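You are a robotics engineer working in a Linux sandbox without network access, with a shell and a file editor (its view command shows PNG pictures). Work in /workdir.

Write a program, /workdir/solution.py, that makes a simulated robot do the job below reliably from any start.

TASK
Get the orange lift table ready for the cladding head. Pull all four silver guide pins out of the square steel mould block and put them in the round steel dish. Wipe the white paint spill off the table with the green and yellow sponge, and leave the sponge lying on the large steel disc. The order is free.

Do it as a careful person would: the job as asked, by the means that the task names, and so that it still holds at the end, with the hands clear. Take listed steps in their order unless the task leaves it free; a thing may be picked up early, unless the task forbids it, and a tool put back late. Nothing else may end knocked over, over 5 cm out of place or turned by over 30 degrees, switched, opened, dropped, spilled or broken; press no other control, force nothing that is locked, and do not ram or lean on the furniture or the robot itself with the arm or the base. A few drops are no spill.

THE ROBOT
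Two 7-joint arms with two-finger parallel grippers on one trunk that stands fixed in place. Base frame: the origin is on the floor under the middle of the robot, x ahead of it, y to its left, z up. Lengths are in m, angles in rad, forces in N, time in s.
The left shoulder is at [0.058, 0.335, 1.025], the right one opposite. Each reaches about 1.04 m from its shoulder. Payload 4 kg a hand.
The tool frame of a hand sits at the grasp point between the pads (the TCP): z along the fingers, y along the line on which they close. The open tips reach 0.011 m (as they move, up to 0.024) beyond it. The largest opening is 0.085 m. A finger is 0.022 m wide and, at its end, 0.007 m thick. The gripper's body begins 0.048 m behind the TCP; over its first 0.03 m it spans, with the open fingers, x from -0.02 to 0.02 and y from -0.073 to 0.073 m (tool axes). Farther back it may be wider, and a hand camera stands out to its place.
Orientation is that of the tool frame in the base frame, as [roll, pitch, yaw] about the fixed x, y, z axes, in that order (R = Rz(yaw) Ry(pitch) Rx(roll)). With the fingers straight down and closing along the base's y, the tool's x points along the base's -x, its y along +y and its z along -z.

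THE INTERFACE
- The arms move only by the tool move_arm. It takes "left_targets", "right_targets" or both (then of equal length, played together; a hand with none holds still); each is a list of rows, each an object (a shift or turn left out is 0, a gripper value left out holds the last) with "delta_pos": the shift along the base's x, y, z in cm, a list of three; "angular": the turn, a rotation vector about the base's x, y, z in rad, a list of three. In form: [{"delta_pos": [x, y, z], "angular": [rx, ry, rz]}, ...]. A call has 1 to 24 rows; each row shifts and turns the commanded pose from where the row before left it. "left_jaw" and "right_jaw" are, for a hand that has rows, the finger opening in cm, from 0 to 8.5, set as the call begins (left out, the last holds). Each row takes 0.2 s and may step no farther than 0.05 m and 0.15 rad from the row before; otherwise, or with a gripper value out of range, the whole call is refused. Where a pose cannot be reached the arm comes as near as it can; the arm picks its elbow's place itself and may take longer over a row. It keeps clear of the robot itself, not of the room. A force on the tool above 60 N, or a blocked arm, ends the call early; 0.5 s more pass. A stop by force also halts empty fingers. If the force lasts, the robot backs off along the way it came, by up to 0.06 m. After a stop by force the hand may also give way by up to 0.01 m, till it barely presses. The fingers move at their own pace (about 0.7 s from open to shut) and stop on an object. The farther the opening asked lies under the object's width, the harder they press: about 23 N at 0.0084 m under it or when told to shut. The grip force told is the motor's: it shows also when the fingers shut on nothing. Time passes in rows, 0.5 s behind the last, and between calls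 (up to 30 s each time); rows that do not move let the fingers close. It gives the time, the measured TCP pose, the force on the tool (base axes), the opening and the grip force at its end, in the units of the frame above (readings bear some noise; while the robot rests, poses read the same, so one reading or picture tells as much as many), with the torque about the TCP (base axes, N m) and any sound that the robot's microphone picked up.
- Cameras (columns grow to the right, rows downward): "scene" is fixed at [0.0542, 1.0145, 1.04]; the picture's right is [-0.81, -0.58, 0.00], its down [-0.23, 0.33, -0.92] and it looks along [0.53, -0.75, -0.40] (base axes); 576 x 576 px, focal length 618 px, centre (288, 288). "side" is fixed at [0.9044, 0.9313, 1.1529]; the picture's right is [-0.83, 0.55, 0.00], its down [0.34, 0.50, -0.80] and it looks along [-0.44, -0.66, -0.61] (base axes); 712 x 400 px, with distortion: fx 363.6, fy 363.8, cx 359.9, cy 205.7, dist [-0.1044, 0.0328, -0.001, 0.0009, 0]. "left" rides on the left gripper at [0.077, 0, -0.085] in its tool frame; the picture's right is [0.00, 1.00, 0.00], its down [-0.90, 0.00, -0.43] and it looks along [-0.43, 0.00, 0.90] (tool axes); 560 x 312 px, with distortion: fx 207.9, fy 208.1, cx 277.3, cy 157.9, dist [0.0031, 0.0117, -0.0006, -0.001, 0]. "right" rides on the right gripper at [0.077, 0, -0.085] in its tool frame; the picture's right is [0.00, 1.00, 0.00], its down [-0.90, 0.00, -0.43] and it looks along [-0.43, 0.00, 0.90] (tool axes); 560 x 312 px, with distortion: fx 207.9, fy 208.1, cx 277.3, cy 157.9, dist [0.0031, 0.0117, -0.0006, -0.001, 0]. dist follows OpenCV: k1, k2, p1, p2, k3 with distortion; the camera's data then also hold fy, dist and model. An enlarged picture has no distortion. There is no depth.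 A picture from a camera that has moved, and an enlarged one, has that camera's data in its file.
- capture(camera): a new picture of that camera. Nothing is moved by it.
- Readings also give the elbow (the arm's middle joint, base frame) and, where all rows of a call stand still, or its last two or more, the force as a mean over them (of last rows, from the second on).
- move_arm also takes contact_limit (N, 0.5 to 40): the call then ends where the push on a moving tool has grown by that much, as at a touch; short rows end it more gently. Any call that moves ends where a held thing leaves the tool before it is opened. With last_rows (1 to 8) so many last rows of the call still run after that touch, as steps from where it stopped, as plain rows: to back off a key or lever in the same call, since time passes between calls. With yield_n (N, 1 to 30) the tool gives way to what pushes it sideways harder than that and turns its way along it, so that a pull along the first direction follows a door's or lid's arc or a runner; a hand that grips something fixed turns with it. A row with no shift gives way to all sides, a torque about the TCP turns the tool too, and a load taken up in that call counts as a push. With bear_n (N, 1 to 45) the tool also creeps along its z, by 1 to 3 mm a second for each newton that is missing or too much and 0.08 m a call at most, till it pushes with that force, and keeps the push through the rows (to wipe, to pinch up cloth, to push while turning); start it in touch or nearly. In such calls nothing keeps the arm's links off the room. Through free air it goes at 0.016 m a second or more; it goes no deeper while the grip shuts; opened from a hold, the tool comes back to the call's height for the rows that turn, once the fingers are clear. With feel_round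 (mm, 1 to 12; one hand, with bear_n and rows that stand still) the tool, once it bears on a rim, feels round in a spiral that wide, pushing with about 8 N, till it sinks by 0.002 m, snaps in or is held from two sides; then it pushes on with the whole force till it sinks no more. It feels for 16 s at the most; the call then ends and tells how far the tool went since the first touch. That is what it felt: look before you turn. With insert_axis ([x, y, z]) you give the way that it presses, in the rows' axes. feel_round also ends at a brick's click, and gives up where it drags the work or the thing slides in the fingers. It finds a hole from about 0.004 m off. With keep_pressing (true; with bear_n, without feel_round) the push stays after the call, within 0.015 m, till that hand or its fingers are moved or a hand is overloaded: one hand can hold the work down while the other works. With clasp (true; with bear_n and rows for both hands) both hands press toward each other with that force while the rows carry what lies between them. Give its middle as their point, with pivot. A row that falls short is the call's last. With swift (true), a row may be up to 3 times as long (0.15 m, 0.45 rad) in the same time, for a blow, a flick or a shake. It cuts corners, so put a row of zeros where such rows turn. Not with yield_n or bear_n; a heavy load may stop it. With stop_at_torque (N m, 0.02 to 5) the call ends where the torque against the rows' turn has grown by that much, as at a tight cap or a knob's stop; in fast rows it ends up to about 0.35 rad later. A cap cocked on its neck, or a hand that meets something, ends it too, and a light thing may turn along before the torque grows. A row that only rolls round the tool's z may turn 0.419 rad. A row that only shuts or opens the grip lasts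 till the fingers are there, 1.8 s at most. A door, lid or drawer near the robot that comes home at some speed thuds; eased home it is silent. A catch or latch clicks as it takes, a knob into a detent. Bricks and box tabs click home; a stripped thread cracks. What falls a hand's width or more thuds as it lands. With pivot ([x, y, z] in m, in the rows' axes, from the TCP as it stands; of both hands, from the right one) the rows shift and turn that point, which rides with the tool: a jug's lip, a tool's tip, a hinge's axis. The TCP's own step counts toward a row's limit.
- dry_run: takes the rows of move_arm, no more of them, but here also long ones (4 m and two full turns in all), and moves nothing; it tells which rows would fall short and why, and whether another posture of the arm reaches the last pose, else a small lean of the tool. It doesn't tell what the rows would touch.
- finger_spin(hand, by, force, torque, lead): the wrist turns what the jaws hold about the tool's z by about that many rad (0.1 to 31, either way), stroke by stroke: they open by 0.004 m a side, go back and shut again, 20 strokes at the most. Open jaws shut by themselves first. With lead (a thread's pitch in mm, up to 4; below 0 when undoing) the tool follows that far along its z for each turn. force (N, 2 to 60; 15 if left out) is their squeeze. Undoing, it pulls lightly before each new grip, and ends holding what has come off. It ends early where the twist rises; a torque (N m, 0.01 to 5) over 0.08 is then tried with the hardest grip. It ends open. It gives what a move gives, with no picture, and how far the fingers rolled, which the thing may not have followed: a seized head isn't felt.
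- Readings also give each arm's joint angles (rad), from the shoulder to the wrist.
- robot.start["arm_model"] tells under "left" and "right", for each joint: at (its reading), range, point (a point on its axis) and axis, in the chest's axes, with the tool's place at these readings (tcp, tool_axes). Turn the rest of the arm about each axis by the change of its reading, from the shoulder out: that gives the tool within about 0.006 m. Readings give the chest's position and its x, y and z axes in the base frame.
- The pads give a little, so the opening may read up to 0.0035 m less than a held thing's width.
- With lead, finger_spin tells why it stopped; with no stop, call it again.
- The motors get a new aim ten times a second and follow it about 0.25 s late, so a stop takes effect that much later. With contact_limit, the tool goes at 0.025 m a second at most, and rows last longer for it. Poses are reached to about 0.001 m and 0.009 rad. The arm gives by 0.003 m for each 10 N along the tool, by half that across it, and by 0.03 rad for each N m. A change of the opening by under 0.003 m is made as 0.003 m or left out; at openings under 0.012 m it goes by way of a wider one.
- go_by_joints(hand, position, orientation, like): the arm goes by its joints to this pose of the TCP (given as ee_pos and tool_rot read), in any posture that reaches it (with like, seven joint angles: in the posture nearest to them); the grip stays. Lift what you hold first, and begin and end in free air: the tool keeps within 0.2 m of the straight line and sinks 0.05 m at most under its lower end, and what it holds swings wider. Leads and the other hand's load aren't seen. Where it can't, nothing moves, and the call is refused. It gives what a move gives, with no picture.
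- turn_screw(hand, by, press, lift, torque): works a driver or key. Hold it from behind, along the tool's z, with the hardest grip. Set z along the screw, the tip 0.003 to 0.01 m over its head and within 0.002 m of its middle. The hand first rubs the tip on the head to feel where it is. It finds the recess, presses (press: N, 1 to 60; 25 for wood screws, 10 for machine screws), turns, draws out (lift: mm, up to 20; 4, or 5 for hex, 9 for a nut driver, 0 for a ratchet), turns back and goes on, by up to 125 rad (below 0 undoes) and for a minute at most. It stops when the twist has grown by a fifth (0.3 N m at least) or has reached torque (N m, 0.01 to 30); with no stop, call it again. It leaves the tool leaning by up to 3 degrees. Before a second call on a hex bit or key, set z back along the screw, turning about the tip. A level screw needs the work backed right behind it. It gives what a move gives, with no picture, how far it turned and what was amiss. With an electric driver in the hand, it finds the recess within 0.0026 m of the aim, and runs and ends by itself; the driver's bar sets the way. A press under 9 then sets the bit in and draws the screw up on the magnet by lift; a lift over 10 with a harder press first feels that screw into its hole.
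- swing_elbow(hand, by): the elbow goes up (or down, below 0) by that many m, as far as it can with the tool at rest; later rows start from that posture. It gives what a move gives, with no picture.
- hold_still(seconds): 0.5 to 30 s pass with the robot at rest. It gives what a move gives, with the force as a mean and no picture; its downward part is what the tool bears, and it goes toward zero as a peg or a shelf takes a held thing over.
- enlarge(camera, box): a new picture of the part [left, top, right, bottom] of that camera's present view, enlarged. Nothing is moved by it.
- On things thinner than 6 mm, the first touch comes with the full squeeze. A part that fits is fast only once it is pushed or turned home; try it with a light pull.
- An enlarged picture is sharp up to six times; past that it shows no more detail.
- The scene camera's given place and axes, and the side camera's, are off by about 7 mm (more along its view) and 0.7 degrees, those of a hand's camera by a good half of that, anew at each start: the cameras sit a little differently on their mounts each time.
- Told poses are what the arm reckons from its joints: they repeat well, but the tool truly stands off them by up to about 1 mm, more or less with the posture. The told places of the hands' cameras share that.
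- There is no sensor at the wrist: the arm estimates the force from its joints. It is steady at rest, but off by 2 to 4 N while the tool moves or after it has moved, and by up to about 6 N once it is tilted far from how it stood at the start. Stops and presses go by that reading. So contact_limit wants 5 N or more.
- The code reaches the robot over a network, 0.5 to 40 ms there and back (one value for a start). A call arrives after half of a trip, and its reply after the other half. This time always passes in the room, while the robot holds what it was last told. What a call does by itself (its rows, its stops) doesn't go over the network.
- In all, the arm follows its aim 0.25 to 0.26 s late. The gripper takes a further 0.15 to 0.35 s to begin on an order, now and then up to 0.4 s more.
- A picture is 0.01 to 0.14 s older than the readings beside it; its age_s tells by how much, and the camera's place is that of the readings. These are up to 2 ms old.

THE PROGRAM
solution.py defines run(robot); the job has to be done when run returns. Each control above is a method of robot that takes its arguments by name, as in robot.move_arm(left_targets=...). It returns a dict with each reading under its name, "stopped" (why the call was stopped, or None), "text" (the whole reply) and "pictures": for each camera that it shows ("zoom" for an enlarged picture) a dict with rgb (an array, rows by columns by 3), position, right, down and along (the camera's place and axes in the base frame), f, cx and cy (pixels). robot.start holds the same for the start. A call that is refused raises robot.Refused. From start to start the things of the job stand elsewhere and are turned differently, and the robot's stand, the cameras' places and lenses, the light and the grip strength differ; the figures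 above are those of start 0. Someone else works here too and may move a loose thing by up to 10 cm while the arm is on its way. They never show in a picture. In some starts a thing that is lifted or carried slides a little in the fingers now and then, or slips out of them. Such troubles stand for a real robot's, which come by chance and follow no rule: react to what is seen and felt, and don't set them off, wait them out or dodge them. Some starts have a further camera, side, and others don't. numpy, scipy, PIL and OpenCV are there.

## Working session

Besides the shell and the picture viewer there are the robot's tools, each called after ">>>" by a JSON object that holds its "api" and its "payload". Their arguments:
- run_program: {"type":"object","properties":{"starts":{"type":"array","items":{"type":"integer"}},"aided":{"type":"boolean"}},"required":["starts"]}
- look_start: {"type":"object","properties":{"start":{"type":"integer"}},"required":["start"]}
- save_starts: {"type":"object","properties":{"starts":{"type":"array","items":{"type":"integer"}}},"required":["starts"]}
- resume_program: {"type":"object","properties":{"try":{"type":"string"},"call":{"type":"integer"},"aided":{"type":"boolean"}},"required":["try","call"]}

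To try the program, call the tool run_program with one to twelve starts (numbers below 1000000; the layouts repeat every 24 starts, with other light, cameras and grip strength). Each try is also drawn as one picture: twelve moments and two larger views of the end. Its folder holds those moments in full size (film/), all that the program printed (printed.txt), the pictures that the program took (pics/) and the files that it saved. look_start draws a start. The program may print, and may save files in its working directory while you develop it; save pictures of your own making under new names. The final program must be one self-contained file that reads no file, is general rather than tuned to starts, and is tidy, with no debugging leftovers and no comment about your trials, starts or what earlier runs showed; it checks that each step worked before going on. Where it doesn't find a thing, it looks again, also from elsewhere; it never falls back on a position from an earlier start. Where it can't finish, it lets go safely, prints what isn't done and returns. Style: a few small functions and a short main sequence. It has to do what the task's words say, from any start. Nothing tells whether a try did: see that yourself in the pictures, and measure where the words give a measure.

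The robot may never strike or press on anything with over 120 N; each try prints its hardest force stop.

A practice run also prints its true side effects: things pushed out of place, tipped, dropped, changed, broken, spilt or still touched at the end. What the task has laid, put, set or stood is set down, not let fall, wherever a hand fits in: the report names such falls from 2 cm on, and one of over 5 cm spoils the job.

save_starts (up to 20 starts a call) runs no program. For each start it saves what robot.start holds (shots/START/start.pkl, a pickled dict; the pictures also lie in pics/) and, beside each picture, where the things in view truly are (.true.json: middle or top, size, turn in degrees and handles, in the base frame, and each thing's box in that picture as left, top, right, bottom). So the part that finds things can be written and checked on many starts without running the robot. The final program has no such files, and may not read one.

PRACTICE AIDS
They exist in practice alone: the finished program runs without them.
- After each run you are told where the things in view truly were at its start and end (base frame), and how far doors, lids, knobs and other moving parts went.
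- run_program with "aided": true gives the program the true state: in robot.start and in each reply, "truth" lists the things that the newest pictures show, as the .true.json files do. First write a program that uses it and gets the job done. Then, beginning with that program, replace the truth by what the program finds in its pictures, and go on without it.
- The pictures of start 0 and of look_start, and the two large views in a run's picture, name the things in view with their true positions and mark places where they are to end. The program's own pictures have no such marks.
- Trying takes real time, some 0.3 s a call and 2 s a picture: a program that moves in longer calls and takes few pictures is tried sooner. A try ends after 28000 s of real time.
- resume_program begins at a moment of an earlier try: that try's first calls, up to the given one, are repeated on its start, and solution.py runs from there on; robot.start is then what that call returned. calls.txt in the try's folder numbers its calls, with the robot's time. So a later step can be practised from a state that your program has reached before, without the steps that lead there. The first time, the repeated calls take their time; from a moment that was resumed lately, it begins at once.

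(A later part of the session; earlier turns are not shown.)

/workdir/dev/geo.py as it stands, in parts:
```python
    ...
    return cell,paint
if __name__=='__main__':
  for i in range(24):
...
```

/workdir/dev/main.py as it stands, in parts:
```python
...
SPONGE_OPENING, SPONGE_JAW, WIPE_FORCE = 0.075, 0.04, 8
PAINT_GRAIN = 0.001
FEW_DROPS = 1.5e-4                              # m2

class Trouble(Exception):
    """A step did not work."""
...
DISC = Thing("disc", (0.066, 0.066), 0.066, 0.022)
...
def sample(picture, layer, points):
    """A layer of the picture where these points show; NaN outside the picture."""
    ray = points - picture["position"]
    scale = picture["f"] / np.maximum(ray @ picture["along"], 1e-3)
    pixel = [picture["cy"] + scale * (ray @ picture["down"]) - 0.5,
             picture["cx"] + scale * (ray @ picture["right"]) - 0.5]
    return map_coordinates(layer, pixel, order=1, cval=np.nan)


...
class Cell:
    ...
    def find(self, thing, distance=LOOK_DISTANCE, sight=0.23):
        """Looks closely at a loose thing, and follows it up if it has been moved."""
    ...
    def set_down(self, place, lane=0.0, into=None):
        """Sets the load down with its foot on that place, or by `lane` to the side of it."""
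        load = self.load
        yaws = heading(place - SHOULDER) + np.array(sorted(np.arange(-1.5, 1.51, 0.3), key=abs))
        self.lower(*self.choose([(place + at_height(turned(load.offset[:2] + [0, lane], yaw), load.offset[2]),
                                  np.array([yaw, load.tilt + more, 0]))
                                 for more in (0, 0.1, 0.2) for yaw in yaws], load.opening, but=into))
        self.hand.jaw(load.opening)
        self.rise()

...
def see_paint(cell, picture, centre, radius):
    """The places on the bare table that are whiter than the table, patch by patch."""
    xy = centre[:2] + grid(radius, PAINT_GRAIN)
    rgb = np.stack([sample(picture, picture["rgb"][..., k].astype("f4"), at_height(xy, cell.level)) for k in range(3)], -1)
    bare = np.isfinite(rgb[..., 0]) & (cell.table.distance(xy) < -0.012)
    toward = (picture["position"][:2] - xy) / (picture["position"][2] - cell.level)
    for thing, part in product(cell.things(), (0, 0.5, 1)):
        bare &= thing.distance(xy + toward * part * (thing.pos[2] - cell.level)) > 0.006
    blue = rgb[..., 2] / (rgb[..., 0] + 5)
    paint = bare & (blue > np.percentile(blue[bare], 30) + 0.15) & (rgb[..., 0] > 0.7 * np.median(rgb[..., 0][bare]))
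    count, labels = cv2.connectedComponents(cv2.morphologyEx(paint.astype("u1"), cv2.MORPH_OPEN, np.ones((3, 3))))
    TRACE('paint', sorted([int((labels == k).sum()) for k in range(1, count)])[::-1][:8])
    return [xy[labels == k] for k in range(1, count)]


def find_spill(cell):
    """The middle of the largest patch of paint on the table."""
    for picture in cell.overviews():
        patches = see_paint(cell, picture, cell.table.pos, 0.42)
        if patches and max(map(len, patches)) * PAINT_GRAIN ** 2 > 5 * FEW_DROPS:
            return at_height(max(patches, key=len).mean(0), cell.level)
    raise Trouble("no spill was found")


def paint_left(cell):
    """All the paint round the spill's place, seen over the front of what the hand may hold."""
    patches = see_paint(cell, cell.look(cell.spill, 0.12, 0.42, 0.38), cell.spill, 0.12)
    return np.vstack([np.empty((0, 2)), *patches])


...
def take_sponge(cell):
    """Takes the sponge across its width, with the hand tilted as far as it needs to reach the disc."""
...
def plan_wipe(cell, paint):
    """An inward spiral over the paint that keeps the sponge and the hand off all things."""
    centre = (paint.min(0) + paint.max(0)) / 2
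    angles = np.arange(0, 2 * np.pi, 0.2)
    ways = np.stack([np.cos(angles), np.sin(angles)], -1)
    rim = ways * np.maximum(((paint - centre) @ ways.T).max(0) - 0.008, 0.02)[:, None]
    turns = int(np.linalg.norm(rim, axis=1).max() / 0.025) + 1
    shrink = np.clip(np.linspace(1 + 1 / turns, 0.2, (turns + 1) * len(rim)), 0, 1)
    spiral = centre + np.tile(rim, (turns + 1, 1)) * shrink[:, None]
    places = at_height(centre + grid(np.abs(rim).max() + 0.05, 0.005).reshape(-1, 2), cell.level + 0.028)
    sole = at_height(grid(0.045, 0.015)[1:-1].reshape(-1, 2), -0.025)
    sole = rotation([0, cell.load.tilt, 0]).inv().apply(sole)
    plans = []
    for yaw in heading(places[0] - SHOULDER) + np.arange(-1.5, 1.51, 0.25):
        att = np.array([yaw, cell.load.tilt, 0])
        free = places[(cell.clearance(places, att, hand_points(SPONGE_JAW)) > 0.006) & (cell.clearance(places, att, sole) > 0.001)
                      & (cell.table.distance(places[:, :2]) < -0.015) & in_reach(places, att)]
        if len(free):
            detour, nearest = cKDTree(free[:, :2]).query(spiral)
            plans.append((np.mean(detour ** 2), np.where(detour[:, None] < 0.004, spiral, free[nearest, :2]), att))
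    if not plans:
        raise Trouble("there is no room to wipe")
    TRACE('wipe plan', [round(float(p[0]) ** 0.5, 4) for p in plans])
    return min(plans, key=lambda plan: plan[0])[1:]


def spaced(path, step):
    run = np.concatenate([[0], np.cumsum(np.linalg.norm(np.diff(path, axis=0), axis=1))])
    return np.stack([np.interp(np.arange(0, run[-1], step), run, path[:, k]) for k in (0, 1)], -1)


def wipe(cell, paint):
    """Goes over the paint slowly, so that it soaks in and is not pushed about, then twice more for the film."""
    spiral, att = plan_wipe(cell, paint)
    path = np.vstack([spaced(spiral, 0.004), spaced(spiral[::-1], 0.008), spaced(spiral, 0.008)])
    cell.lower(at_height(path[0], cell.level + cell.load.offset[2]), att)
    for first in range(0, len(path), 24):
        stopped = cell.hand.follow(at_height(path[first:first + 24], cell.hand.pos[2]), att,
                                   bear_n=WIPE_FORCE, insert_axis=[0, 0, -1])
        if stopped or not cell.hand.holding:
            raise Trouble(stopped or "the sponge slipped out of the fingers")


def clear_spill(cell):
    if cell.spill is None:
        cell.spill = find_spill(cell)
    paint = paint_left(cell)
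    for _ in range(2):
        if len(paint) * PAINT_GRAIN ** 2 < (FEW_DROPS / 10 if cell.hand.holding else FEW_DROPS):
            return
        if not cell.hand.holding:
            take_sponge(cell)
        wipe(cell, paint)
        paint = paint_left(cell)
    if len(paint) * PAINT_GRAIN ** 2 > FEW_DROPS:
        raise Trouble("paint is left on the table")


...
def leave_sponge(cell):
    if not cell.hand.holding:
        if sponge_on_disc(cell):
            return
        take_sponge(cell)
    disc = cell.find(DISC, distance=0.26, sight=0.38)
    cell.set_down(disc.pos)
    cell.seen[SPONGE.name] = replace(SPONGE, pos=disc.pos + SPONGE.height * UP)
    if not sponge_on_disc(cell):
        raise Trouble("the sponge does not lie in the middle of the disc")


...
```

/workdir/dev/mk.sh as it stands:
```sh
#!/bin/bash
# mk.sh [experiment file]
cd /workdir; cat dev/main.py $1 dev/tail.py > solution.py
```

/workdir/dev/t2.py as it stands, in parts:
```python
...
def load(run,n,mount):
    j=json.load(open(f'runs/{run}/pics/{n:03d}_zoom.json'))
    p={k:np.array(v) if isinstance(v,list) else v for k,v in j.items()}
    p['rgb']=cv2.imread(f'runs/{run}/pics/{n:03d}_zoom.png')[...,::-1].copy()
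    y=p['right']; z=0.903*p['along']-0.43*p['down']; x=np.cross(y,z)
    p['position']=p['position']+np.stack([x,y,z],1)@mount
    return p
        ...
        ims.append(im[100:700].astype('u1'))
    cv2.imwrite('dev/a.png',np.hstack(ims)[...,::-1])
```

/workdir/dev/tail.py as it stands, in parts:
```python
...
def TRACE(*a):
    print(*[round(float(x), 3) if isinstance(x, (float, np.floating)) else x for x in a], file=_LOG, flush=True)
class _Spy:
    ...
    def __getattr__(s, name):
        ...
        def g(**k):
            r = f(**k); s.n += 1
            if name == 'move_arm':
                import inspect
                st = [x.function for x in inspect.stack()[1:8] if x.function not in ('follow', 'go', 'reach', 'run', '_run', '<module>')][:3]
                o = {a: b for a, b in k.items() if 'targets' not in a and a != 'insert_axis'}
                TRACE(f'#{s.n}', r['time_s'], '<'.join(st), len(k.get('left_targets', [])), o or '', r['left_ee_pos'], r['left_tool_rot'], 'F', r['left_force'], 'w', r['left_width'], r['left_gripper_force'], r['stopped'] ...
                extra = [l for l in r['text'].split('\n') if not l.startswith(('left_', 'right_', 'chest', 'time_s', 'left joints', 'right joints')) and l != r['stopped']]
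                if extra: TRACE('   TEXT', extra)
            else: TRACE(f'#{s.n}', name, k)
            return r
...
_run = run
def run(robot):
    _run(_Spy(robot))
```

```bash
cd /workdir; grep -v -E "enlarge" runs/009_start56/trace.txt | sed -n '88,220p' | cut -c1-200; wc dev/main.py dev/main_v1.py
```

```text
#79 130.8 travel<lower<set_down 5  [0.4046, 0.2208, 0.6595] [-3.141, 0.52, -0.29] F [0.1, -0.4, -1.3] w 0.021 31.9  
#80 132.2 lower<set_down<move_pin 4  [0.4047, 0.2213, 0.6011] [-3.141, 0.52, -0.29] F [1.0, 0.2, 0.0] w 0.021 31.6  
#81 134.4 lower<set_down<move_pin 9 {'contact_limit': 6} [0.405, 0.2199, 0.576] [-3.141, 0.52, -0.29] F [0.0, 1.5, 2.5] w 0.021 31.7 stopped in row 9 (left hand): the force on the tool changed by as m
#82 135.5 lower<set_down<move_pin 3 {'contact_limit': 6} [0.4053, 0.22, 0.576] [-3.141, 0.52, -0.29] F [-0.2, 1.3, 1.0] w 0.021 31.6 stopped in row 3 (left hand): the force on the tool changed by as m
#83 137.0 jaw<set_down<move_pin 2 {'left_jaw': 3.0} [0.4046, 0.2194, 0.5758] [-3.141, 0.52, -0.29] F [-0.2, 0.7, -0.7] w 0.031 0.2  
#84 138.5 rise<set_down<move_pin 5  [0.405, 0.2202, 0.6596] [-3.141, 0.517, -0.29] F [-0.5, 0.2, -0.5] w 0.03 0.1  
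#85 140.1 travel<look<find 5  [0.3605, 0.2455, 0.7923] [3.136, -0.117, -0.288] F [0.6, -1.6, 0.1] w 0.03 0.0  
match dish [0.3928 0.2357 0.5564 0.    ] 0.671 0.667
#87 142.8 travel<look<overviews 11  [0.5882, 0.2646, 1.0642] [3.138, -0.21, -0.791] F [0.0, -0.2, -1.4] w 0.03 0.1  
paint [11944, 152, 23, 12, 9]
#89 145.8 travel<look<paint_left 8  [0.4933, 0.3797, 0.8447] [3.141, -0.066, 0.105] F [1.1, -1.3, -2.0] w 0.03 0.1  
paint [9867, 21]
#91 148.3 travel<look<find 10  [0.8014, 0.3935, 0.7676] [-3.136, -0.211, 0.076] F [-0.5, -1.1, -0.8] w 0.03 0.2  
match disc [0.8597 0.3996 0.5364 0.    ] 0.788 0.77
#93 150.6 travel<look<find 5  [0.6859, 0.2636, 0.7754] [-3.138, -0.218, -0.112] F [0.3, 0.8, -0.9] w 0.03 0.1  
match sponge [0.7456 0.2563 0.5535 2.3488] 0.968 0.893
match sponge [0.7456 0.2562 0.5464 2.3488] 0.948 0.893
#95 153.1 jaw<come_round<take_sponge 2 {'left_jaw': 7.5} [0.6854, 0.2633, 0.7761] [-3.138, -0.218, -0.112] F [0.2, 0.1, -1.3] w 0.075 0.0  
#96 155.4 travel<come_round<take_sponge 8  [0.745, 0.2553, 0.6592] [3.016, -0.099, -0.798] F [1.0, -0.3, -0.9] w 0.075 0.1  
#97 160.3 come_round<take_sponge<clear_spill 22 {'contact_limit': 12} [0.7455, 0.2556, 0.5495] [3.019, -0.099, -0.791] F [0.9, -0.5, 1.5] w 0.075 0.1  
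match sponge [0.7487 0.2542 0.5464 2.3477] 0.946 0.879
#99 161.8 jaw<take<take_sponge 2 {'left_jaw': 4.0} [0.7467, 0.2557, 0.553] [3.024, -0.105, -0.789] F [0.0, -0.6, 2.8] w 0.042 7.2  
#100 164.2 take<take_sponge<clear_spill 9 {'contact_limit': 30} [0.7455, 0.2561, 0.5894] [3.023, -0.103, -0.791] F [-1.2, -1.5, -1.0] w 0.042 5.2  
wipe plan [0.0038, 0.0032, 0.0033, 0.0032, 0.0035, 0.0038, 0.0042, 0.0047, 0.0051, 0.0049, 0.0045, 0.004, 0.0039]
#101 167.2 rise<travel<lower 4  [0.7451, 0.2557, 0.659] [3.023, -0.103, -0.791] F [1.0, -0.6, -1.2] w 0.042 4.9  
#102 168.9 travel<lower<wipe 6  [0.6176, 0.4054, 0.6593] [-3.14, -0.099, -0.887] F [1.4, -0.8, -0.3] w 0.042 4.6  
#103 170.6 lower<wipe<clear_spill 6  [0.6177, 0.4055, 0.5814] [3.142, -0.098, -0.887] F [-0.4, -2.3, 0.2] w 0.042 5.4  
#104 173.1 lower<wipe<clear_spill 9 {'contact_limit': 6} [0.6192, 0.4055, 0.5547] [3.141, -0.098, -0.894] F [-0.7, -0.8, 2.7] w 0.042 6.7 stopped in row 9 (left hand): the force on the tool changed by
#105 174.2 lower<wipe<clear_spill 3 {'contact_limit': 6} [0.6192, 0.4064, 0.5496] [3.142, -0.108, -0.895] F [-0.5, -1.3, 7.1] w 0.042 7.4  
#106 179.6 wipe<clear_spill<<lambda> 24 {'bear_n': 8} [0.594, 0.4806, 0.5474] [-3.14, -0.109, -0.888] F [2.3, -4.4, 6.3] w 0.042 7.9  
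#107 184.9 wipe<clear_spill<<lambda> 24 {'bear_n': 8} [0.536, 0.4293, 0.5442] [-3.138, -0.096, -0.885] F [2.5, 2.9, 7.1] w 0.042 8.4  
#108 190.2 wipe<clear_spill<<lambda> 24 {'bear_n': 8} [0.518, 0.341, 0.5441] [3.138, -0.09, -0.888] F [-1.7, 3.5, 9.0] w 0.042 8.4  
#109 195.5 wipe<clear_spill<<lambda> 24 {'bear_n': 8} [0.6017, 0.3562, 0.5455] [3.131, -0.1, -0.894] F [-4.6, -2.0, 8.6] w 0.042 7.8  
#110 200.8 wipe<clear_spill<<lambda> 24 {'bear_n': 8} [0.6217, 0.4421, 0.545] [-3.138, -0.106, -0.889] F [-1.5, -7.0, 9.1] w 0.042 8.3  
#111 206.1 wipe<clear_spill<<lambda> 24 {'bear_n': 8} [0.5571, 0.4714, 0.5438] [-3.124, -0.1, -0.886] F [1.5, 2.1, 8.0] w 0.042 8.7  
#112 211.4 wipe<clear_spill<<lambda> 24 {'bear_n': 8} [0.5148, 0.386, 0.5442] [3.14, -0.091, -0.888] F [1.6, 2.2, 7.8] w 0.042 8.1  
#113 216.8 wipe<clear_spill<<lambda> 24 {'bear_n': 8} [0.5694, 0.3381, 0.5458] [3.124, -0.098, -0.89] F [-5.3, -2.0, 8.2] w 0.042 8.4  
#114 222.1 wipe<clear_spill<<lambda> 24 {'bear_n': 8} [0.6087, 0.4207, 0.5462] [-3.134, -0.11, -0.89] F [1.6, -3.8, 7.5] w 0.042 8.4  
#115 227.4 wipe<clear_spill<<lambda> 24 {'bear_n': 8} [0.5555, 0.4577, 0.5437] [-3.13, -0.099, -0.89] F [3.3, 1.8, 7.6] w 0.042 8.4  
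#116 232.7 wipe<clear_spill<<lambda> 24 {'bear_n': 8} [0.5281, 0.3677, 0.5442] [3.136, -0.094, -0.89] F [-1.3, 4.0, 6.7] w 0.042 8.2  
#117 238.1 wipe<clear_spill<<lambda> 24 {'bear_n': 8} [0.5993, 0.3843, 0.5459] [3.133, -0.105, -0.888] F [-1.5, -3.4, 7.9] w 0.042 7.7  
#118 243.4 wipe<clear_spill<<lambda> 24 {'bear_n': 8} [0.5635, 0.4472, 0.544] [-3.131, -0.103, -0.89] F [3.0, 1.7, 7.3] w 0.042 8.2  
#119 248.8 wipe<clear_spill<<lambda> 24 {'bear_n': 8} [0.5588, 0.3683, 0.5433] [3.138, -0.094, -0.891] F [-6.6, 0.4, 9.4] w 0.043 9.1  
#120 254.1 wipe<clear_spill<<lambda> 24 {'bear_n': 8} [0.5743, 0.4304, 0.5447] [-3.135, -0.11, -0.894] F [3.7, 0.4, 6.8] w 0.042 7.9  
#121 259.4 wipe<clear_spill<<lambda> 24 {'bear_n': 8} [0.5756, 0.3976, 0.5439] [3.135, -0.094, -0.883] F [0.1, -1.2, 7.8] w 0.042 8.2  
#122 264.8 wipe<clear_spill<<lambda> 24 {'bear_n': 8} [0.5536, 0.3702, 0.5437] [-3.136, -0.106, -0.888] F [2.2, -2.1, 7.0] w 0.042 8.2  
#123 270.1 wipe<clear_spill<<lambda> 24 {'bear_n': 8} [0.5928, 0.3792, 0.5439] [-3.14, -0.097, -0.89] F [2.5, 1.8, 7.0] w 0.042 8.3  
#124 275.4 wipe<clear_spill<<lambda> 24 {'bear_n': 8} [0.5615, 0.4576, 0.5435] [3.126, -0.096, -0.892] F [-4.4, -3.3, 8.5] w 0.043 9.2  
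#125 280.7 wipe<clear_spill<<lambda> 24 {'bear_n': 8} [0.5662, 0.3389, 0.5429] [-3.126, -0.101, -0.886] F [2.8, 1.8, 7.7] w 0.042 8.0  
#126 286.0 wipe<clear_spill<<lambda> 24 {'bear_n': 8} [0.5602, 0.4739, 0.5443] [3.128, -0.096, -0.897] F [-1.1, -2.3, 7.6] w 0.042 8.9  
#127 291.3 wipe<clear_spill<<lambda> 24 {'bear_n': 8} [0.595, 0.3565, 0.5439] [-3.129, -0.105, -0.889] F [3.3, 0.0, 5.3] w 0.042 8.7  
#128 296.7 wipe<clear_spill<<lambda> 24 {'bear_n': 8} [0.5377, 0.4314, 0.5442] [3.129, -0.1, -0.89] F [-0.5, -5.4, 5.9] w 0.042 8.4  
#129 302.0 wipe<clear_spill<<lambda> 24 {'bear_n': 8} [0.6163, 0.4199, 0.5434] [-3.135, -0.101, -0.89] F [1.0, -4.7, 7.1] w 0.042 8.0  
#130 307.3 wipe<clear_spill<<lambda> 24 {'bear_n': 8} [0.5261, 0.4141, 0.5425] [-3.136, -0.1, -0.887] F [1.9, 2.5, 8.8] w 0.042 8.1  
#131 312.6 wipe<clear_spill<<lambda> 24 {'bear_n': 8} [0.6075, 0.367, 0.5434] [3.128, -0.101, -0.895] F [-0.4, -3.3, 8.7] w 0.042 8.4  
#132 317.9 wipe<clear_spill<<lambda> 24 {'bear_n': 8} [0.5466, 0.4571, 0.5422] [-3.131, -0.1, -0.886] F [1.5, 2.8, 6.1] w 0.042 8.5  
#133 323.2 wipe<clear_spill<<lambda> 24 {'bear_n': 8} [0.5844, 0.3499, 0.5425] [3.124, -0.095, -0.892] F [-4.5, -4.5, 9.0] w 0.043 9.5  
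#134 328.7 wipe<clear_spill<<lambda> 24 {'bear_n': 8} [0.5537, 0.4385, 0.5419] [-3.128, -0.103, -0.887] F [-0.4, 2.8, 7.1] w 0.042 8.0  
#135 334.2 wipe<clear_spill<<lambda> 24 {'bear_n': 8} [0.597, 0.4038, 0.5431] [3.135, -0.099, -0.888] F [0.4, -5.4, 5.5] w 0.042 8.9  
#136 339.5 wipe<clear_spill<<lambda> 24 {'bear_n': 8} [0.5792, 0.3778, 0.5412] [3.14, -0.094, -0.892] F [-4.9, -2.9, 8.8] w 0.043 8.4  
#137 344.0 wipe<clear_spill<<lambda> 20 {'bear_n': 8} [0.5809, 0.3985, 0.5413] [3.14, -0.101, -0.89] F [-2.4, -5.7, 7.2] w 0.043 9.1  
#138 345.7 rise<travel<look 6  [0.5803, 0.4019, 0.656] [-3.138, -0.1, -0.886] F [1.1, -0.4, -0.1] w 0.042 6.2  
#139 348.0 travel<look<paint_left 8  [0.494, 0.3778, 0.8443] [3.14, -0.065, 0.099] F [0.9, -1.4, -1.9] w 0.042 6.6  
paint [21, 9]
wipe plan [0.006, 0.006, 0.006, 0.006, 0.006, 0.006, 0.006, 0.006, 0.006, 0.006, 0.006, 0.006, 0.006]
#141 353.3 travel<lower<wipe 14  [0.5829, 0.4129, 0.6593] [-3.141, -0.098, -1.648] F [-0.8, -2.3, 0.0] w 0.042 6.7  
#142 355.0 lower<wipe<clear_spill 6  [0.5846, 0.4122, 0.5808] [-3.142, -0.1, -1.646] F [1.2, -1.4, -0.3] w 0.042 6.5  
#143 357.7 lower<wipe<clear_spill 9 {'contact_limit': 6} [0.5847, 0.412, 0.5506] [3.142, -0.099, -1.654] F [-0.7, -1.7, 3.6] w 0.042 6.7 stopped in row 9 (left hand): the force on the tool changed by 
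#144 363.0 wipe<clear_spill<<lambda> 24 {'bear_n': 8} [0.5861, 0.487, 0.5417] [-3.135, -0.1, -1.655] F [3.6, -3.1, 7.4] w 0.042 7.8  
#145 368.3 wipe<clear_spill<<lambda> 24 {'bear_n': 8} [0.5192, 0.4273, 0.5409] [3.14, -0.092, -1.644] F [1.8, 4.3, 8.7] w 0.043 8.6  
#146 373.7 wipe<clear_spill<<lambda> 24 {'bear_n': 8} [0.4701, 0.3529, 0.5418] [3.131, -0.105, -1.649] F [-1.5, 3.5, 6.9] w 0.043 8.3  
#147 379.0 wipe<clear_spill<<lambda> 24 {'bear_n': 8} [0.5504, 0.3528, 0.5416] [3.138, -0.108, -1.653] F [-3.1, -6.0, 8.8] w 0.043 8.7  
#148 384.3 wipe<clear_spill<<lambda> 24 {'bear_n': 8} [0.5951, 0.4245, 0.5414] [-3.14, -0.099, -1.648] F [-3.2, -3.7, 9.1] w 0.043 8.6  
#149 389.6 wipe<clear_spill<<lambda> 24 {'bear_n': 8} [0.5714, 0.4818, 0.541] [-3.126, -0.092, -1.646] F [2.8, 0.9, 7.4] w 0.042 8.0  
#150 394.9 wipe<clear_spill<<lambda> 24 {'bear_n': 8} [0.5018, 0.4158, 0.5413] [3.141, -0.101, -1.646] F [2.4, 0.9, 7.2] w 0.042 8.5  
#151 400.2 wipe<clear_spill<<lambda> 24 {'bear_n': 8} [0.4926, 0.3428, 0.5413] [3.126, -0.101, -1.651] F [-2.3, 1.9, 9.1] w 0.043 9.2  
#152 405.6 wipe<clear_spill<<lambda> 24 {'bear_n': 8} [0.5513, 0.3946, 0.542] [-3.133, -0.106, -1.651] F [0.2, -4.4, 6.2] w 0.042 7.9  
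#153 410.9 wipe<clear_spill<<lambda> 24 {'bear_n': 8} [0.5829, 0.4681, 0.5414] [-3.136, -0.099, -1.651] F [3.3, -4.4, 8.0] w 0.042 7.5  
#154 416.2 wipe<clear_spill<<lambda> 24 {'bear_n': 8} [0.5222, 0.4224, 0.5415] [-3.138, -0.091, -1.646] F [1.3, 2.8, 6.9] w 0.042 8.3  
#155 421.5 wipe<clear_spill<<lambda> 24 {'bear_n': 8} [0.5105, 0.3543, 0.5418] [3.127, -0.106, -1.653] F [-4.2, 1.2, 6.9] w 0.043 9.0  
#156 426.8 wipe<clear_spill<<lambda> 24 {'bear_n': 8} [0.5697, 0.4142, 0.5414] [3.141, -0.103, -1.651] F [-3.5, -4.2, 8.4] w 0.043 8.3  
#157 432.1 wipe<clear_spill<<lambda> 24 {'bear_n': 8} [0.5322, 0.4434, 0.5408] [-3.128, -0.094, -1.649] F [3.5, 4.9, 8.1] w 0.042 8.1  
#158 437.4 wipe<clear_spill<<lambda> 24 {'bear_n': 8} [0.5213, 0.3719, 0.5406] [3.131, -0.101, -1.648] F [-6.0, 0.3, 8.6] w 0.043 9.6  
#159 442.8 wipe<clear_spill<<lambda> 24 {'bear_n': 8} [0.5536, 0.4407, 0.5414] [-3.133, -0.103, -1.649] F [2.9, -2.9, 6.5] w 0.042 8.1  
#160 448.1 wipe<clear_spill<<lambda> 24 {'bear_n': 8} [0.5366, 0.4026, 0.5417] [3.136, -0.1, -1.647] F [-2.4, -2.6, 7.4] w 0.042 8.6  
#161 453.4 wipe<clear_spill<<lambda> 24 {'bear_n': 8} [0.5469, 0.4071, 0.5415] [-3.133, -0.091, -1.647] F [2.1, 3.2, 7.6] w 0.042 8.5  
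#162 458.7 wipe<clear_spill<<lambda> 24 {'bear_n': 8} [0.5685, 0.4478, 0.5418] [3.135, -0.101, -1.651] F [-3.3, 1.7, 8.6] w 0.043 8.9  
#163 464.0 wipe<clear_spill<<lambda> 24 {'bear_n': 8} [0.4942, 0.3971, 0.5408] [3.141, -0.108, -1.653] F [-1.1, -3.7, 9.1] w 0.042 8.4  
#164 469.4 wipe<clear_spill<<lambda> 24 {'bear_n': 8} [0.5806, 0.4201, 0.5422] [-3.135, -0.091, -1.65] F [2.8, 2.5, 6.5] w 0.042 7.8  
#165 474.7 wipe<clear_spill<<lambda> 24 {'bear_n': 8} [0.4756, 0.384, 0.5406] [3.137, -0.106, -1.649] F [-0.6, -3.3, 8.2] w 0.042 8.2  
#166 480.0 wipe<clear_spill<<lambda> 24 {'bear_n': 8} [0.6064, 0.4637, 0.542] [3.136, -0.098, -1.646] F [-1.4, 2.7, 7.1] w 0.042 8.5  
#167 485.3 wipe<clear_spill<<lambda> 24 {'bear_n': 8} [0.5051, 0.3294, 0.541] [-3.133, -0.103, -1.655] F [3.6, -1.6, 7.6] w 0.042 8.1  
#168 490.6 wipe<clear_spill<<lambda> 24 {'bear_n': 8} [0.5509, 0.4656, 0.5402] [3.13, -0.103, -1.648] F [-3.0, -2.2, 8.7] w 0.042 8.7  
#169 495.9 wipe<clear_spill<<lambda> 24 {'bear_n': 8} [0.6045, 0.4672, 0.5411] [-3.136, -0.103, -1.649] F [2.2, -4.4, 8.1] w 0.042 7.9  
#170 501.3 wipe<clear_spill<<lambda> 24 {'bear_n': 8} [0.4682, 0.383, 0.5405] [-3.131, -0.096, -1.648] F [3.4, 2.0, 6.8] w 0.042 8.1  
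#171 506.6 wipe<clear_spill<<lambda> 24 {'bear_n': 8} [0.5689, 0.406, 0.5413] [3.126, -0.103, -1.649] F [-3.0, -1.6, 7.2] w 0.043 8.5  
#172 511.9 wipe<clear_spill<<lambda> 24 {'bear_n': 8} [0.5259, 0.4321, 0.5409] [-3.128, -0.087, -1.656] F [0.1, 3.1, 7.3] w 0.042 8.2  
#173 517.2 wipe<clear_spill<<lambda> 24 {'bear_n': 8} [0.5476, 0.3663, 0.5416] [3.134, -0.115, -1.653] F [-1.5, -3.3, 6.9] w 0.042 8.2  
#174 522.5 wipe<clear_spill<<lambda> 24 {'bear_n': 8} [0.5348, 0.4483, 0.5405] [-3.136, -0.096, -1.644] F [2.3, 3.0, 7.6] w 0.042 8.6  
#175 527.9 wipe<clear_spill<<lambda> 24 {'bear_n': 8} [0.5432, 0.3979, 0.5414] [3.141, -0.107, -1.648] F [0.0, -4.2, 7.4] w 0.042 8.3  
#176 533.2 wipe<clear_spill<<lambda> 24 {'bear_n': 8} [0.5044, 0.3923, 0.541] [3.14, -0.091, -1.651] F [1.2, 4.6, 7.8] w 0.042 8.5  
#177 538.5 wipe<clear_spill<<lambda> 24 {'bear_n': 8} [0.5196, 0.3942, 0.5409] [3.138, -0.096, -1.648] F [-0.5, 4.5, 8.4] w 0.042 8.0  
#178 539.8 wipe<clear_spill<<lambda> 4 {'bear_n': 8} [0.5388, 0.4009, 0.5411] [3.14, -0.108, -1.649] F [-0.7, -5.5, 9.2] w 0.043 8.1  
#179 541.5 rise<travel<look 6  [0.5383, 0.4048, 0.6557] [-3.14, -0.103, -1.647] F [1.4, -0.2, -0.6] w 0.042 5.8  
#180 544.8 travel<look<paint_left 14  [0.4933, 0.3779, 0.8445] [3.14, -0.072, 0.091] F [0.6, -0.3, 0.3] w 0.042 6.4  
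paint [37]
#182 547.5 travel<look<find 10  [0.7881, 0.3929, 0.7065] [-3.135, -0.058, 0.087] F [-1.5, -2.0, -0.3] w 0.042 6.6  
match disc [0.8598 0.3997 0.5364 0.    ] 0.522 0.522
TROUBLE leave_sponge there is no way to get the hand there
#184 548.2 travel<look<find 1  [0.7887, 0.3944, 0.7065] [-3.141, -0.07, 0.08] F [0.1, -1.6, -0.9] w 0.042 7.0  
match disc [0.8594 0.3994 0.5364 0.    ] 0.521 0.52
TROUBLE leave_sponge there is no way to get the hand there
#186 549.0 travel<look<find 1  [0.7883, 0.3943, 0.707] [3.14, -0.063, 0.08] F [0.7, -1.7, -0.7] w 0.042 6.8  
match disc [0.8593 0.3997 0.5364 0.    ] 0.528 0.526
TROUBLE leave_sponge there is no way to get the hand there
#188 549.8 travel<look<find 1  [0.7884, 0.3931, 0.7068] [3.14, -0.061, 0.08] F [1.1, -1.9, -0.7] w 0.042 6.8  
match disc [0.8592 0.3995 0.5364 0.    ] 0.527 0.526
TROUBLE leave_sponge there is no way to get the hand there
#190 553.2 travel<lower<set_down 14  [0.4282, 0.0855, 0.6591] [3.14, -0.105, -0.595] F [1.2, -0.6, -0.8] w 0.042 6.2  
#191 554.9 lower<set_down<put_aside 6  [0.4297, 0.0854, 0.5812] [3.138, -0.103, -0.595] F [0.5, -0.3, -1.2] w 0.042 6.1  
#192 557.6 lower<set_down<put_aside 9 {'contact_limit': 6} [0.4294, 0.0844, 0.5495] [3.142, -0.096, -0.595] F [0.2, 0.8, 2.4] w 0.042 7.5 stopped in row 9 (left hand): the force on the tool changed by
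#193 558.9 jaw<set_down<put_aside 2 {'left_jaw': 7.5} [0.4286, 0.0848, 0.5484] [-3.135, -0.101, -0.595] F [0.8, 0.8, -0.6] w 0.075 0.1  
#194 560.7 rise<set_down<put_aside 6  [0.4279, 0.0851, 0.6599] [-3.135, -0.101, -0.595] F [-1.3, -0.7, 0.7] w 0.075 0.0  
#195 564.1 travel<look<overviews 14  [0.5894, 0.2654, 1.0643] [3.14, -0.211, -0.789] F [0.8, -1.1, -0.6] w 0.075 0.0  
match sponge [0.424  0.0885 0.5328 2.5533] 0.933 0.821
match sponge [0.4284 0.0914 0.5464 2.555 ] 0.923 0.838
#197 567.6 travel<look<find 11  [0.3801, 0.1233, 0.7774] [-3.142, -0.215, -0.581] F [-0.2, -1.9, 0.0] w 0.075 0.0  
match sponge [0.4299 0.087  0.5516 2.556 ] 0.968 0.86
match sponge [0.4297 0.0871 0.5464 2.5492] 0.956 0.899
#199 571.5 travel<look<find 15  [0.8016, 0.3945, 0.7664] [3.14, -0.211, 0.081] F [-0.4, -1.3, -0.1] w 0.075 0.2  
match disc [0.8605 0.4001 0.5364 0.    ] 0.792 0.767
#201 572.2 travel<look<find 1  [0.8038, 0.3949, 0.7678] [-3.142, -0.215, 0.079] F [-0.2, -2.0, -0.4] w 0.075 0.0  
match disc [0.8598 0.4    0.5364 0.    ] 0.802 0.796
  687  3601 30817 dev/main.py
  601  3129 27064 dev/main_v1.py
 1288  6730 57881 total
```

View /workdir/runs/009_start56/film.png

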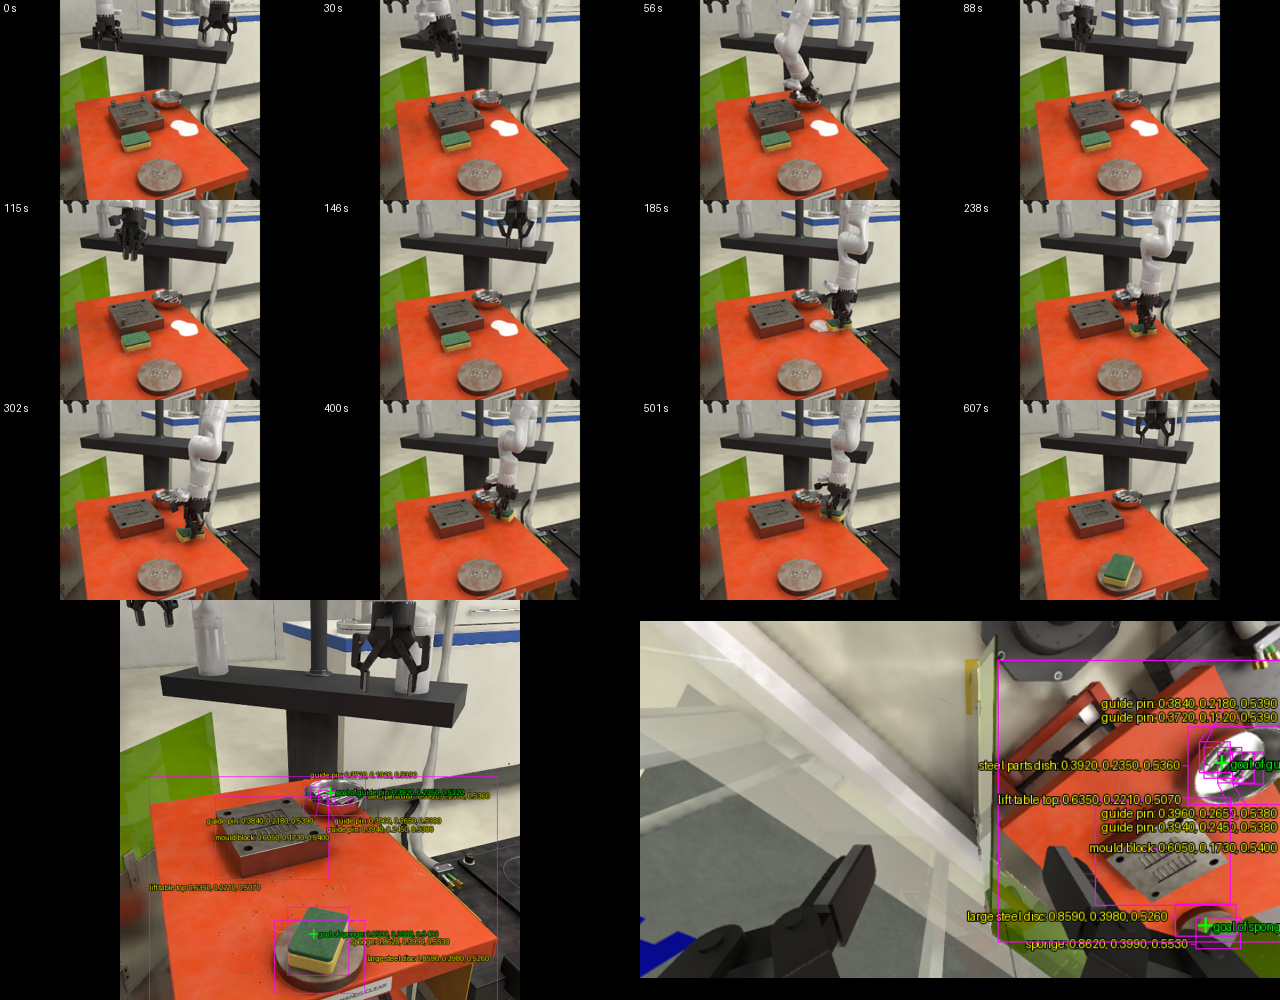

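```bash
cd /workdir && ls -l --time-style=full-iso runs/009_start56 runs/009_start70 | cut -c24-; ls -l --time-style=full-iso runs/009_start56/pics | grep png | cut -c34-52,68- | tr '\n' ';'; echo; grep -E "paint \[|TROUBLE|wipe plan" runs/009_start70/trace.txt; grep -n -B1 "paint \[" runs/009_start56/trace.txt | cut -c1-100
```

```text
t    4496 1970-01-01 00:00:00.000000000 +0000 calls.txt
t    4096 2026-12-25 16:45:35.131425141 +0000 film
t 1190769 1970-01-01 00:00:00.000000000 +0000 film.png
t    4096 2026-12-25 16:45:07.352401526 +0000 pics
t     214 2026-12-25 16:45:07.415423972 +0000 printed.txt
t   32190 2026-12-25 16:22:01.492736913 +0000 solution.py
t   30231 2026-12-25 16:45:07.415423972 +0000 trace.txt



t    3284 1970-01-01 00:00:00.000000000 +0000 calls.txt
t    4096 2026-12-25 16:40:34.187412448 +0000 film
t 1199479 1970-01-01 00:00:00.000000000 +0000 film.png
t    4096 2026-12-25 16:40:12.784150535 +0000 pics
t       6 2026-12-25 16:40:12.803411546 +0000 printed.txt
t   32190 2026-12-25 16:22:01.790711486 +0000 solution.py
t   21881 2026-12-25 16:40:12.803411546 +0000 trace.txt
970-01-01 00:00:00. 000_left.png;970-01-01 00:00:00. 000_right.png;970-01-01 00:00:00. 000_scene.png;970-01-01 00:00:00. 000_side.png;970-01-01 00:00:00. 005_zoom.png;970-01-01 00:00:00. 008_zoom.png;970-01-01 00:00:00. 010_zoom.png;970-01-01 00:00:00. 013_zoom.png;970-01-01 00:00:00. 015_zoom.png;970-01-01 00:00:00. 018_zoom.png;970-01-01 00:00:00. 020_zoom.png;970-01-01 00:00:00. 023_zoom.png;970-01-01 00:00:00. 033_zoom.png;970-01-01 00:00:00. 041_zoom.png;970-01-01 00:00:00. 044_zoom.png;970-01-01 00:00:00. 054_zoom.png;970-01-01 00:00:00. 062_zoom.png;970-01-01 00:00:00. 065_zoom.png;970-01-01 00:00:00. 075_zoom.png;970-01-01 00:00:00. 084_zoom.png;970-01-01 00:00:00. 087_zoom.png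;970-01-01 00:00:00. 097_zoom.png;970-01-01 00:00:00. 106_zoom.png;970-01-01 00:00:00. 108_zoom.png;970-01-01 00:00:00. 111_zoom.png;970-01-01 00:00:00. 113_zoom.png;970-01-01 00:00:00. 115_zoom.png;970-01-01 00:00:00. 120_zoom.png;970-01-01 00:00:00. 175_zoom.png;970-01-01 00:00:00. 224_zoom.png;970-01-01 00:00:00. 226_zoom.png;970-01-01 00:00:00. 228_zoom.png;970-01-01 00:00:00. 230_zoom.png;970-01-01 00:00:00. 232_zoom.png;970-01-01 00:00:00. 240_zoom.png;970-01-01 00:00:00. 242_zoom.png;970-01-01 00:00:00. 244_zoom.png;970-01-01 00:00:00. 246_zoom.png;970-01-01 00:00:00. 248_zoom.png;970-01-01 00:00:00. 252_zoom.png;970-01-01 00:00:00. 258_zoom.png;970-01-01 00:00:00. 265_zoom.png;970-01-01 00:00:00. 267_zoom.png;970-01-01 00:00:00. 269_zoom.png;
paint [12420, 143, 51]
paint [9910, 15]
wipe plan [0.0261, 0.0036, 0.0035, 0.0035, 0.0038, 0.0035, 0.0058, 0.008, 0.0084, 0.0109, 0.0109, 0.0117, 0.0163]
paint [25]
wipe plan [0.0069, 0.0069, 0.0069, 0.0069, 0.0069, 0.0069, 0.0069, 0.0069, 0.0069, 0.0069, 0.0069, 0.0069, 0.0069]
paint [18, 9]
paint [15]
116-#88 enlarge {'camera': 'left', 'box': [129, 0, 425, 239]}
117:paint [11944, 152, 23, 12, 9]
--
119-#90 enlarge {'camera': 'left', 'box': [213, 0, 341, 136]}
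120:paint [9867, 21]
--
175-#140 enlarge {'camera': 'left', 'box': [213, 0, 341, 136]}
176:paint [21, 9]
--
218-#181 enlarge {'camera': 'left', 'box': [213, 0, 341, 136]}
219:paint [37]
--
283-#224 enlarge {'camera': 'left', 'box': [213, 0, 341, 136]}
284:paint [21]
```

```bash
cd /workdir && cat > dev/pics.py <<'E'
import re,json,cv2,numpy as np
def shots(run):
    """[(function chain of the move before, picture number, lines after)] for a run"""
    import glob
    nums=sorted(int(f.split('/')[-1][:3]) for f in glob.glob(f'runs/{run}/pics/*_zoom.png'))
    L=open(f'runs/{run}/trace.txt').read().split('\n'); out=[]
    for i,l in enumerate(L):
        if ' enlarge ' in l:
            after=[]
            for m in L[i+1:]:
                if m.startswith('#'): break
                after.append(m)
            prev=[m for m in L[:i] if m.startswith('#') and 'enlarge' not in m]
            out.append([prev[-1].split()[2] if prev else '',after])
    return [(o[0],n,o[1]) for o,n in zip(out,nums[-len(out):])]
def mount(run):
    for l in open(f'runs/{run}/trace.txt'):
        if l.startswith('calib'): return np.array([float(x) for x in re.findall(r'-?\d+\.\d*(?:e-?\d+)?',l)[:6]])
    return np.zeros(6)
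def load(run,n,m=None):
    j=json.load(open(f'runs/{run}/pics/{n:03d}_zoom.json'))
    p={k:np.array(v) if isinstance(v,list) else v for k,v in j.items()}
    p['rgb']=cv2.imread(f'runs/{run}/pics/{n:03d}_zoom.png')[...,::-1].copy()
    y=p['right']; z=0.903*p['along']-0.43*p['down']; x=np.cross(y,z)
    p['position']=p['position']+np.stack([x,y,z],1)@(mount(run)[3:] if m is None else m)
    return p
def sheet(items,nc,out='dev/a.png',sc=1):
    ims=[]
    for label,a in items:
        a=np.ascontiguousarray(a if a.ndim==3 else np.dstack([a]*3)).astype('u1')
        a=cv2.resize(a,None,fx=sc,fy=sc,interpolation=cv2.INTER_AREA if sc<1 else cv2.INTER_CUBIC)
        cv2.putText(a,str(label),(3,13),0,0.45,(0,255,255),1); ims.append(a)
    h=max(a.shape[0] for a in ims);w=max(a.shape[1] for a in ims)
    ims=[np.pad(a,((0,h-a.shape[0]),(0,w-a.shape[1]),(0,0))) for a in ims]
    while len(ims)%nc: ims.append(ims[0]*0)
    cv2.imwrite(out,np.vstack([np.hstack(ims[i:i+nc]) for i in range(0,len(ims),nc)])[:,:,::-1])
if __name__=='__main__':
    import sys
    pat,nc,sc=sys.argv[1],int(sys.argv[2]),float(sys.argv[3])
    items=[]
    for run in sys.argv[4:]:
        run=run.rstrip('/').split('/')[-1]
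        for fn,n,after in shots(run):
            if re.search(pat,fn+' '+' '.join(after)):
                a=load(run,n)['rgb']
                items.append((f'{run[9:]}:{n} {after[-1][-22:] if after else ""}',a[:,100:460]))
    sheet(items,nc,sc=sc)
E
python dev/pics.py paint_left 4 1.1 runs/009*
```

```text
(no output)
```

View /workdir/dev/a.png

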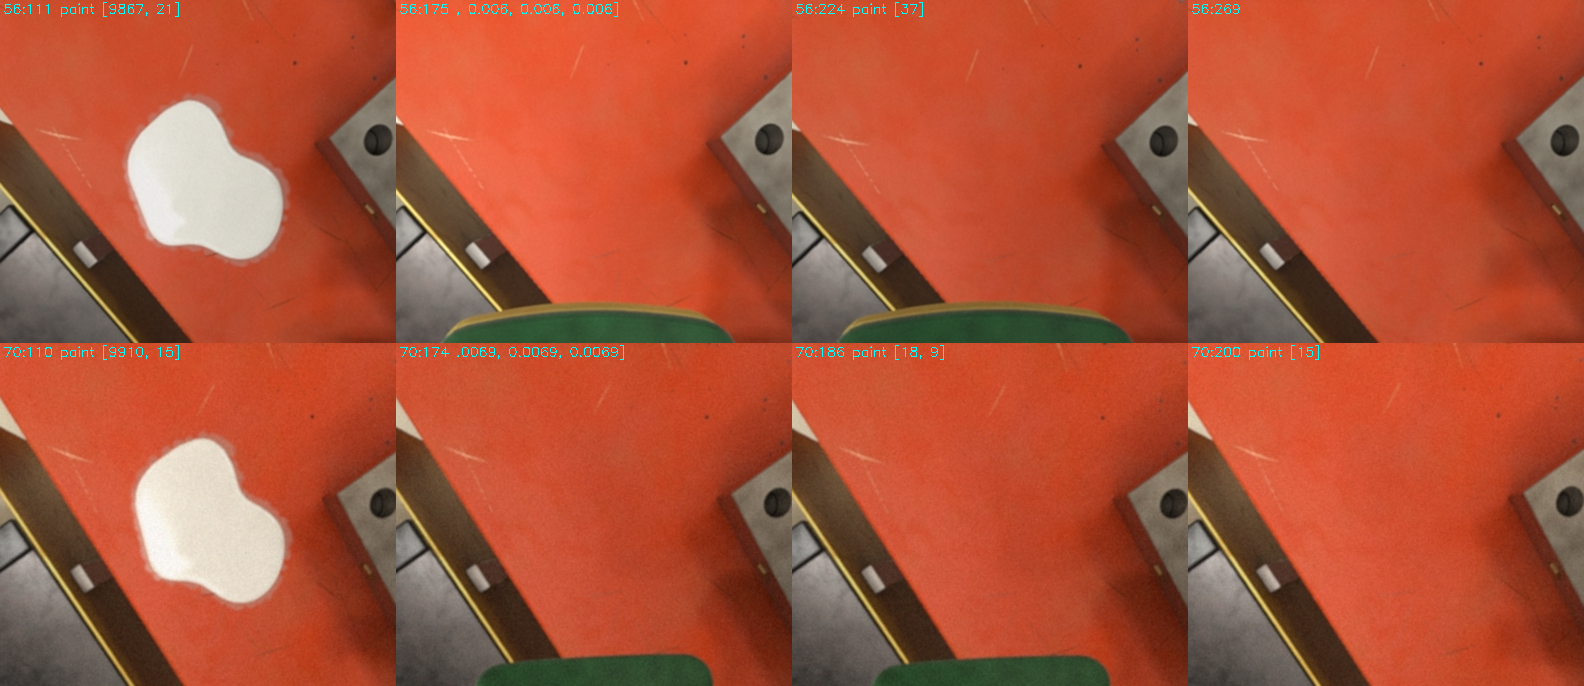

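```bash
cd /workdir && python - <<'E'
s=open('dev/main.py').read()
def rep(a,b):
    global s
    assert s.count(a)==1,(s.count(a),a)
    s=s.replace(a,b)
rep("PAINT_GRAIN = 0.001\nFEW_DROPS = 1.5e-4                              # m2","PAINT_GRAIN, SPECK = 0.0015, 6e-5                # a speck (m2) is a drop or a scratch, no spill")
rep("cv2.MORPH_OPEN, np.ones((3, 3))))","cv2.MORPH_OPEN, np.ones((2, 2))))")
rep('''    TRACE('paint', sorted([int((labels == k).sum()) for k in range(1, count)])[::-1][:8])
    return [xy[labels == k] for k in range(1, count)]''','''    TRACE('paint', sorted([int((labels == k).sum() * 2.25) for k in range(1, count)])[::-1][:8])
    return [xy[labels == k] for k in range(1, count) if np.sum(labels == k) * PAINT_GRAIN ** 2 > SPECK]''')
rep("> 5 * FEW_DROPS:","> 10 * SPECK:")
rep('''    paint = paint_left(cell)
    for _ in range(2):
        if len(paint) * PAINT_GRAIN ** 2 < (FEW_DROPS / 10 if cell.hand.holding else FEW_DROPS):
            return
        if not cell.hand.holding:
            take_sponge(cell)
        wipe(cell, paint)
        paint = paint_left(cell)
    if len(paint) * PAINT_GRAIN ** 2 > FEW_DROPS:
        raise Trouble("paint is left on the table")
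''','''    paint = paint_left(cell)
    if len(paint):
        if not cell.hand.holding:
            take_sponge(cell)
        wipe(cell, paint)
        if len(paint_left(cell)):
            raise Trouble("some paint is left")
''')
rep("turns = int(np.linalg.norm(rim, axis=1).max() / 0.025) + 1","turns = int(np.linalg.norm(rim, axis=1).max() / 0.032) + 1")
rep("spaced(spiral[::-1], 0.008), spaced(spiral, 0.008)","spaced(spiral[::-1], 0.01), spaced(spiral, 0.01)")
rep("for more in (0, 0.1, 0.2) for yaw in yaws]","for more in (0, 0.1, 0.2, 0.3) for yaw in yaws]")
rep("disc = cell.find(DISC, distance=0.26, sight=0.38)","disc = cell.find(DISC, distance=0.31, sight=0.39)")
open('dev/main.py','w').write(s)
t=open('dev/tail.py').read()
t=t.replace("r = f(**k); s.n += 1","t0 = _time.time(); r = f(**k); s.n += 1; s.wall = getattr(s, 'wall', {}) if 'wall' in s.__dict__ else {}; s.wall[name] = s.wall.get(name, 0) + _time.time() - t0")
t=t.replace("    _run(_Spy(robot))","    s = _Spy(robot); t0 = _time.time(); _run(s); TRACE('WALL', _time.time() - t0, s.wall, 'cpu', _time.process_time())")
t=t.replace("'_run', '<module>')","'_run', '<module>', '<lambda>')")
open('dev/tail.py','w').write(t)
E
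dev/mk.sh; cat dev/tail.py | head -14
```

```text
# ---- dev tail
import time as _time
np.set_printoptions(precision=4, suppress=True, linewidth=200)
_LOG = open('trace.txt', 'w')
def TRACE(*a):
    print(*[round(float(x), 3) if isinstance(x, (float, np.floating)) else x for x in a], file=_LOG, flush=True)
class _Spy:
    def __init__(s, r): s._r = r; s.start = r.start; s.Refused = r.Refused; s.n = 0
    def __getattr__(s, name):
        f = getattr(s._r, name)
        def g(**k):
            t0 = _time.time(); r = f(**k); s.n += 1; s.wall = getattr(s, 'wall', {}) if 'wall' in s.__dict__ else {}; s.wall[name] = s.wall.get(name, 0) + _time.time() - t0
            if name == 'move_arm':
```

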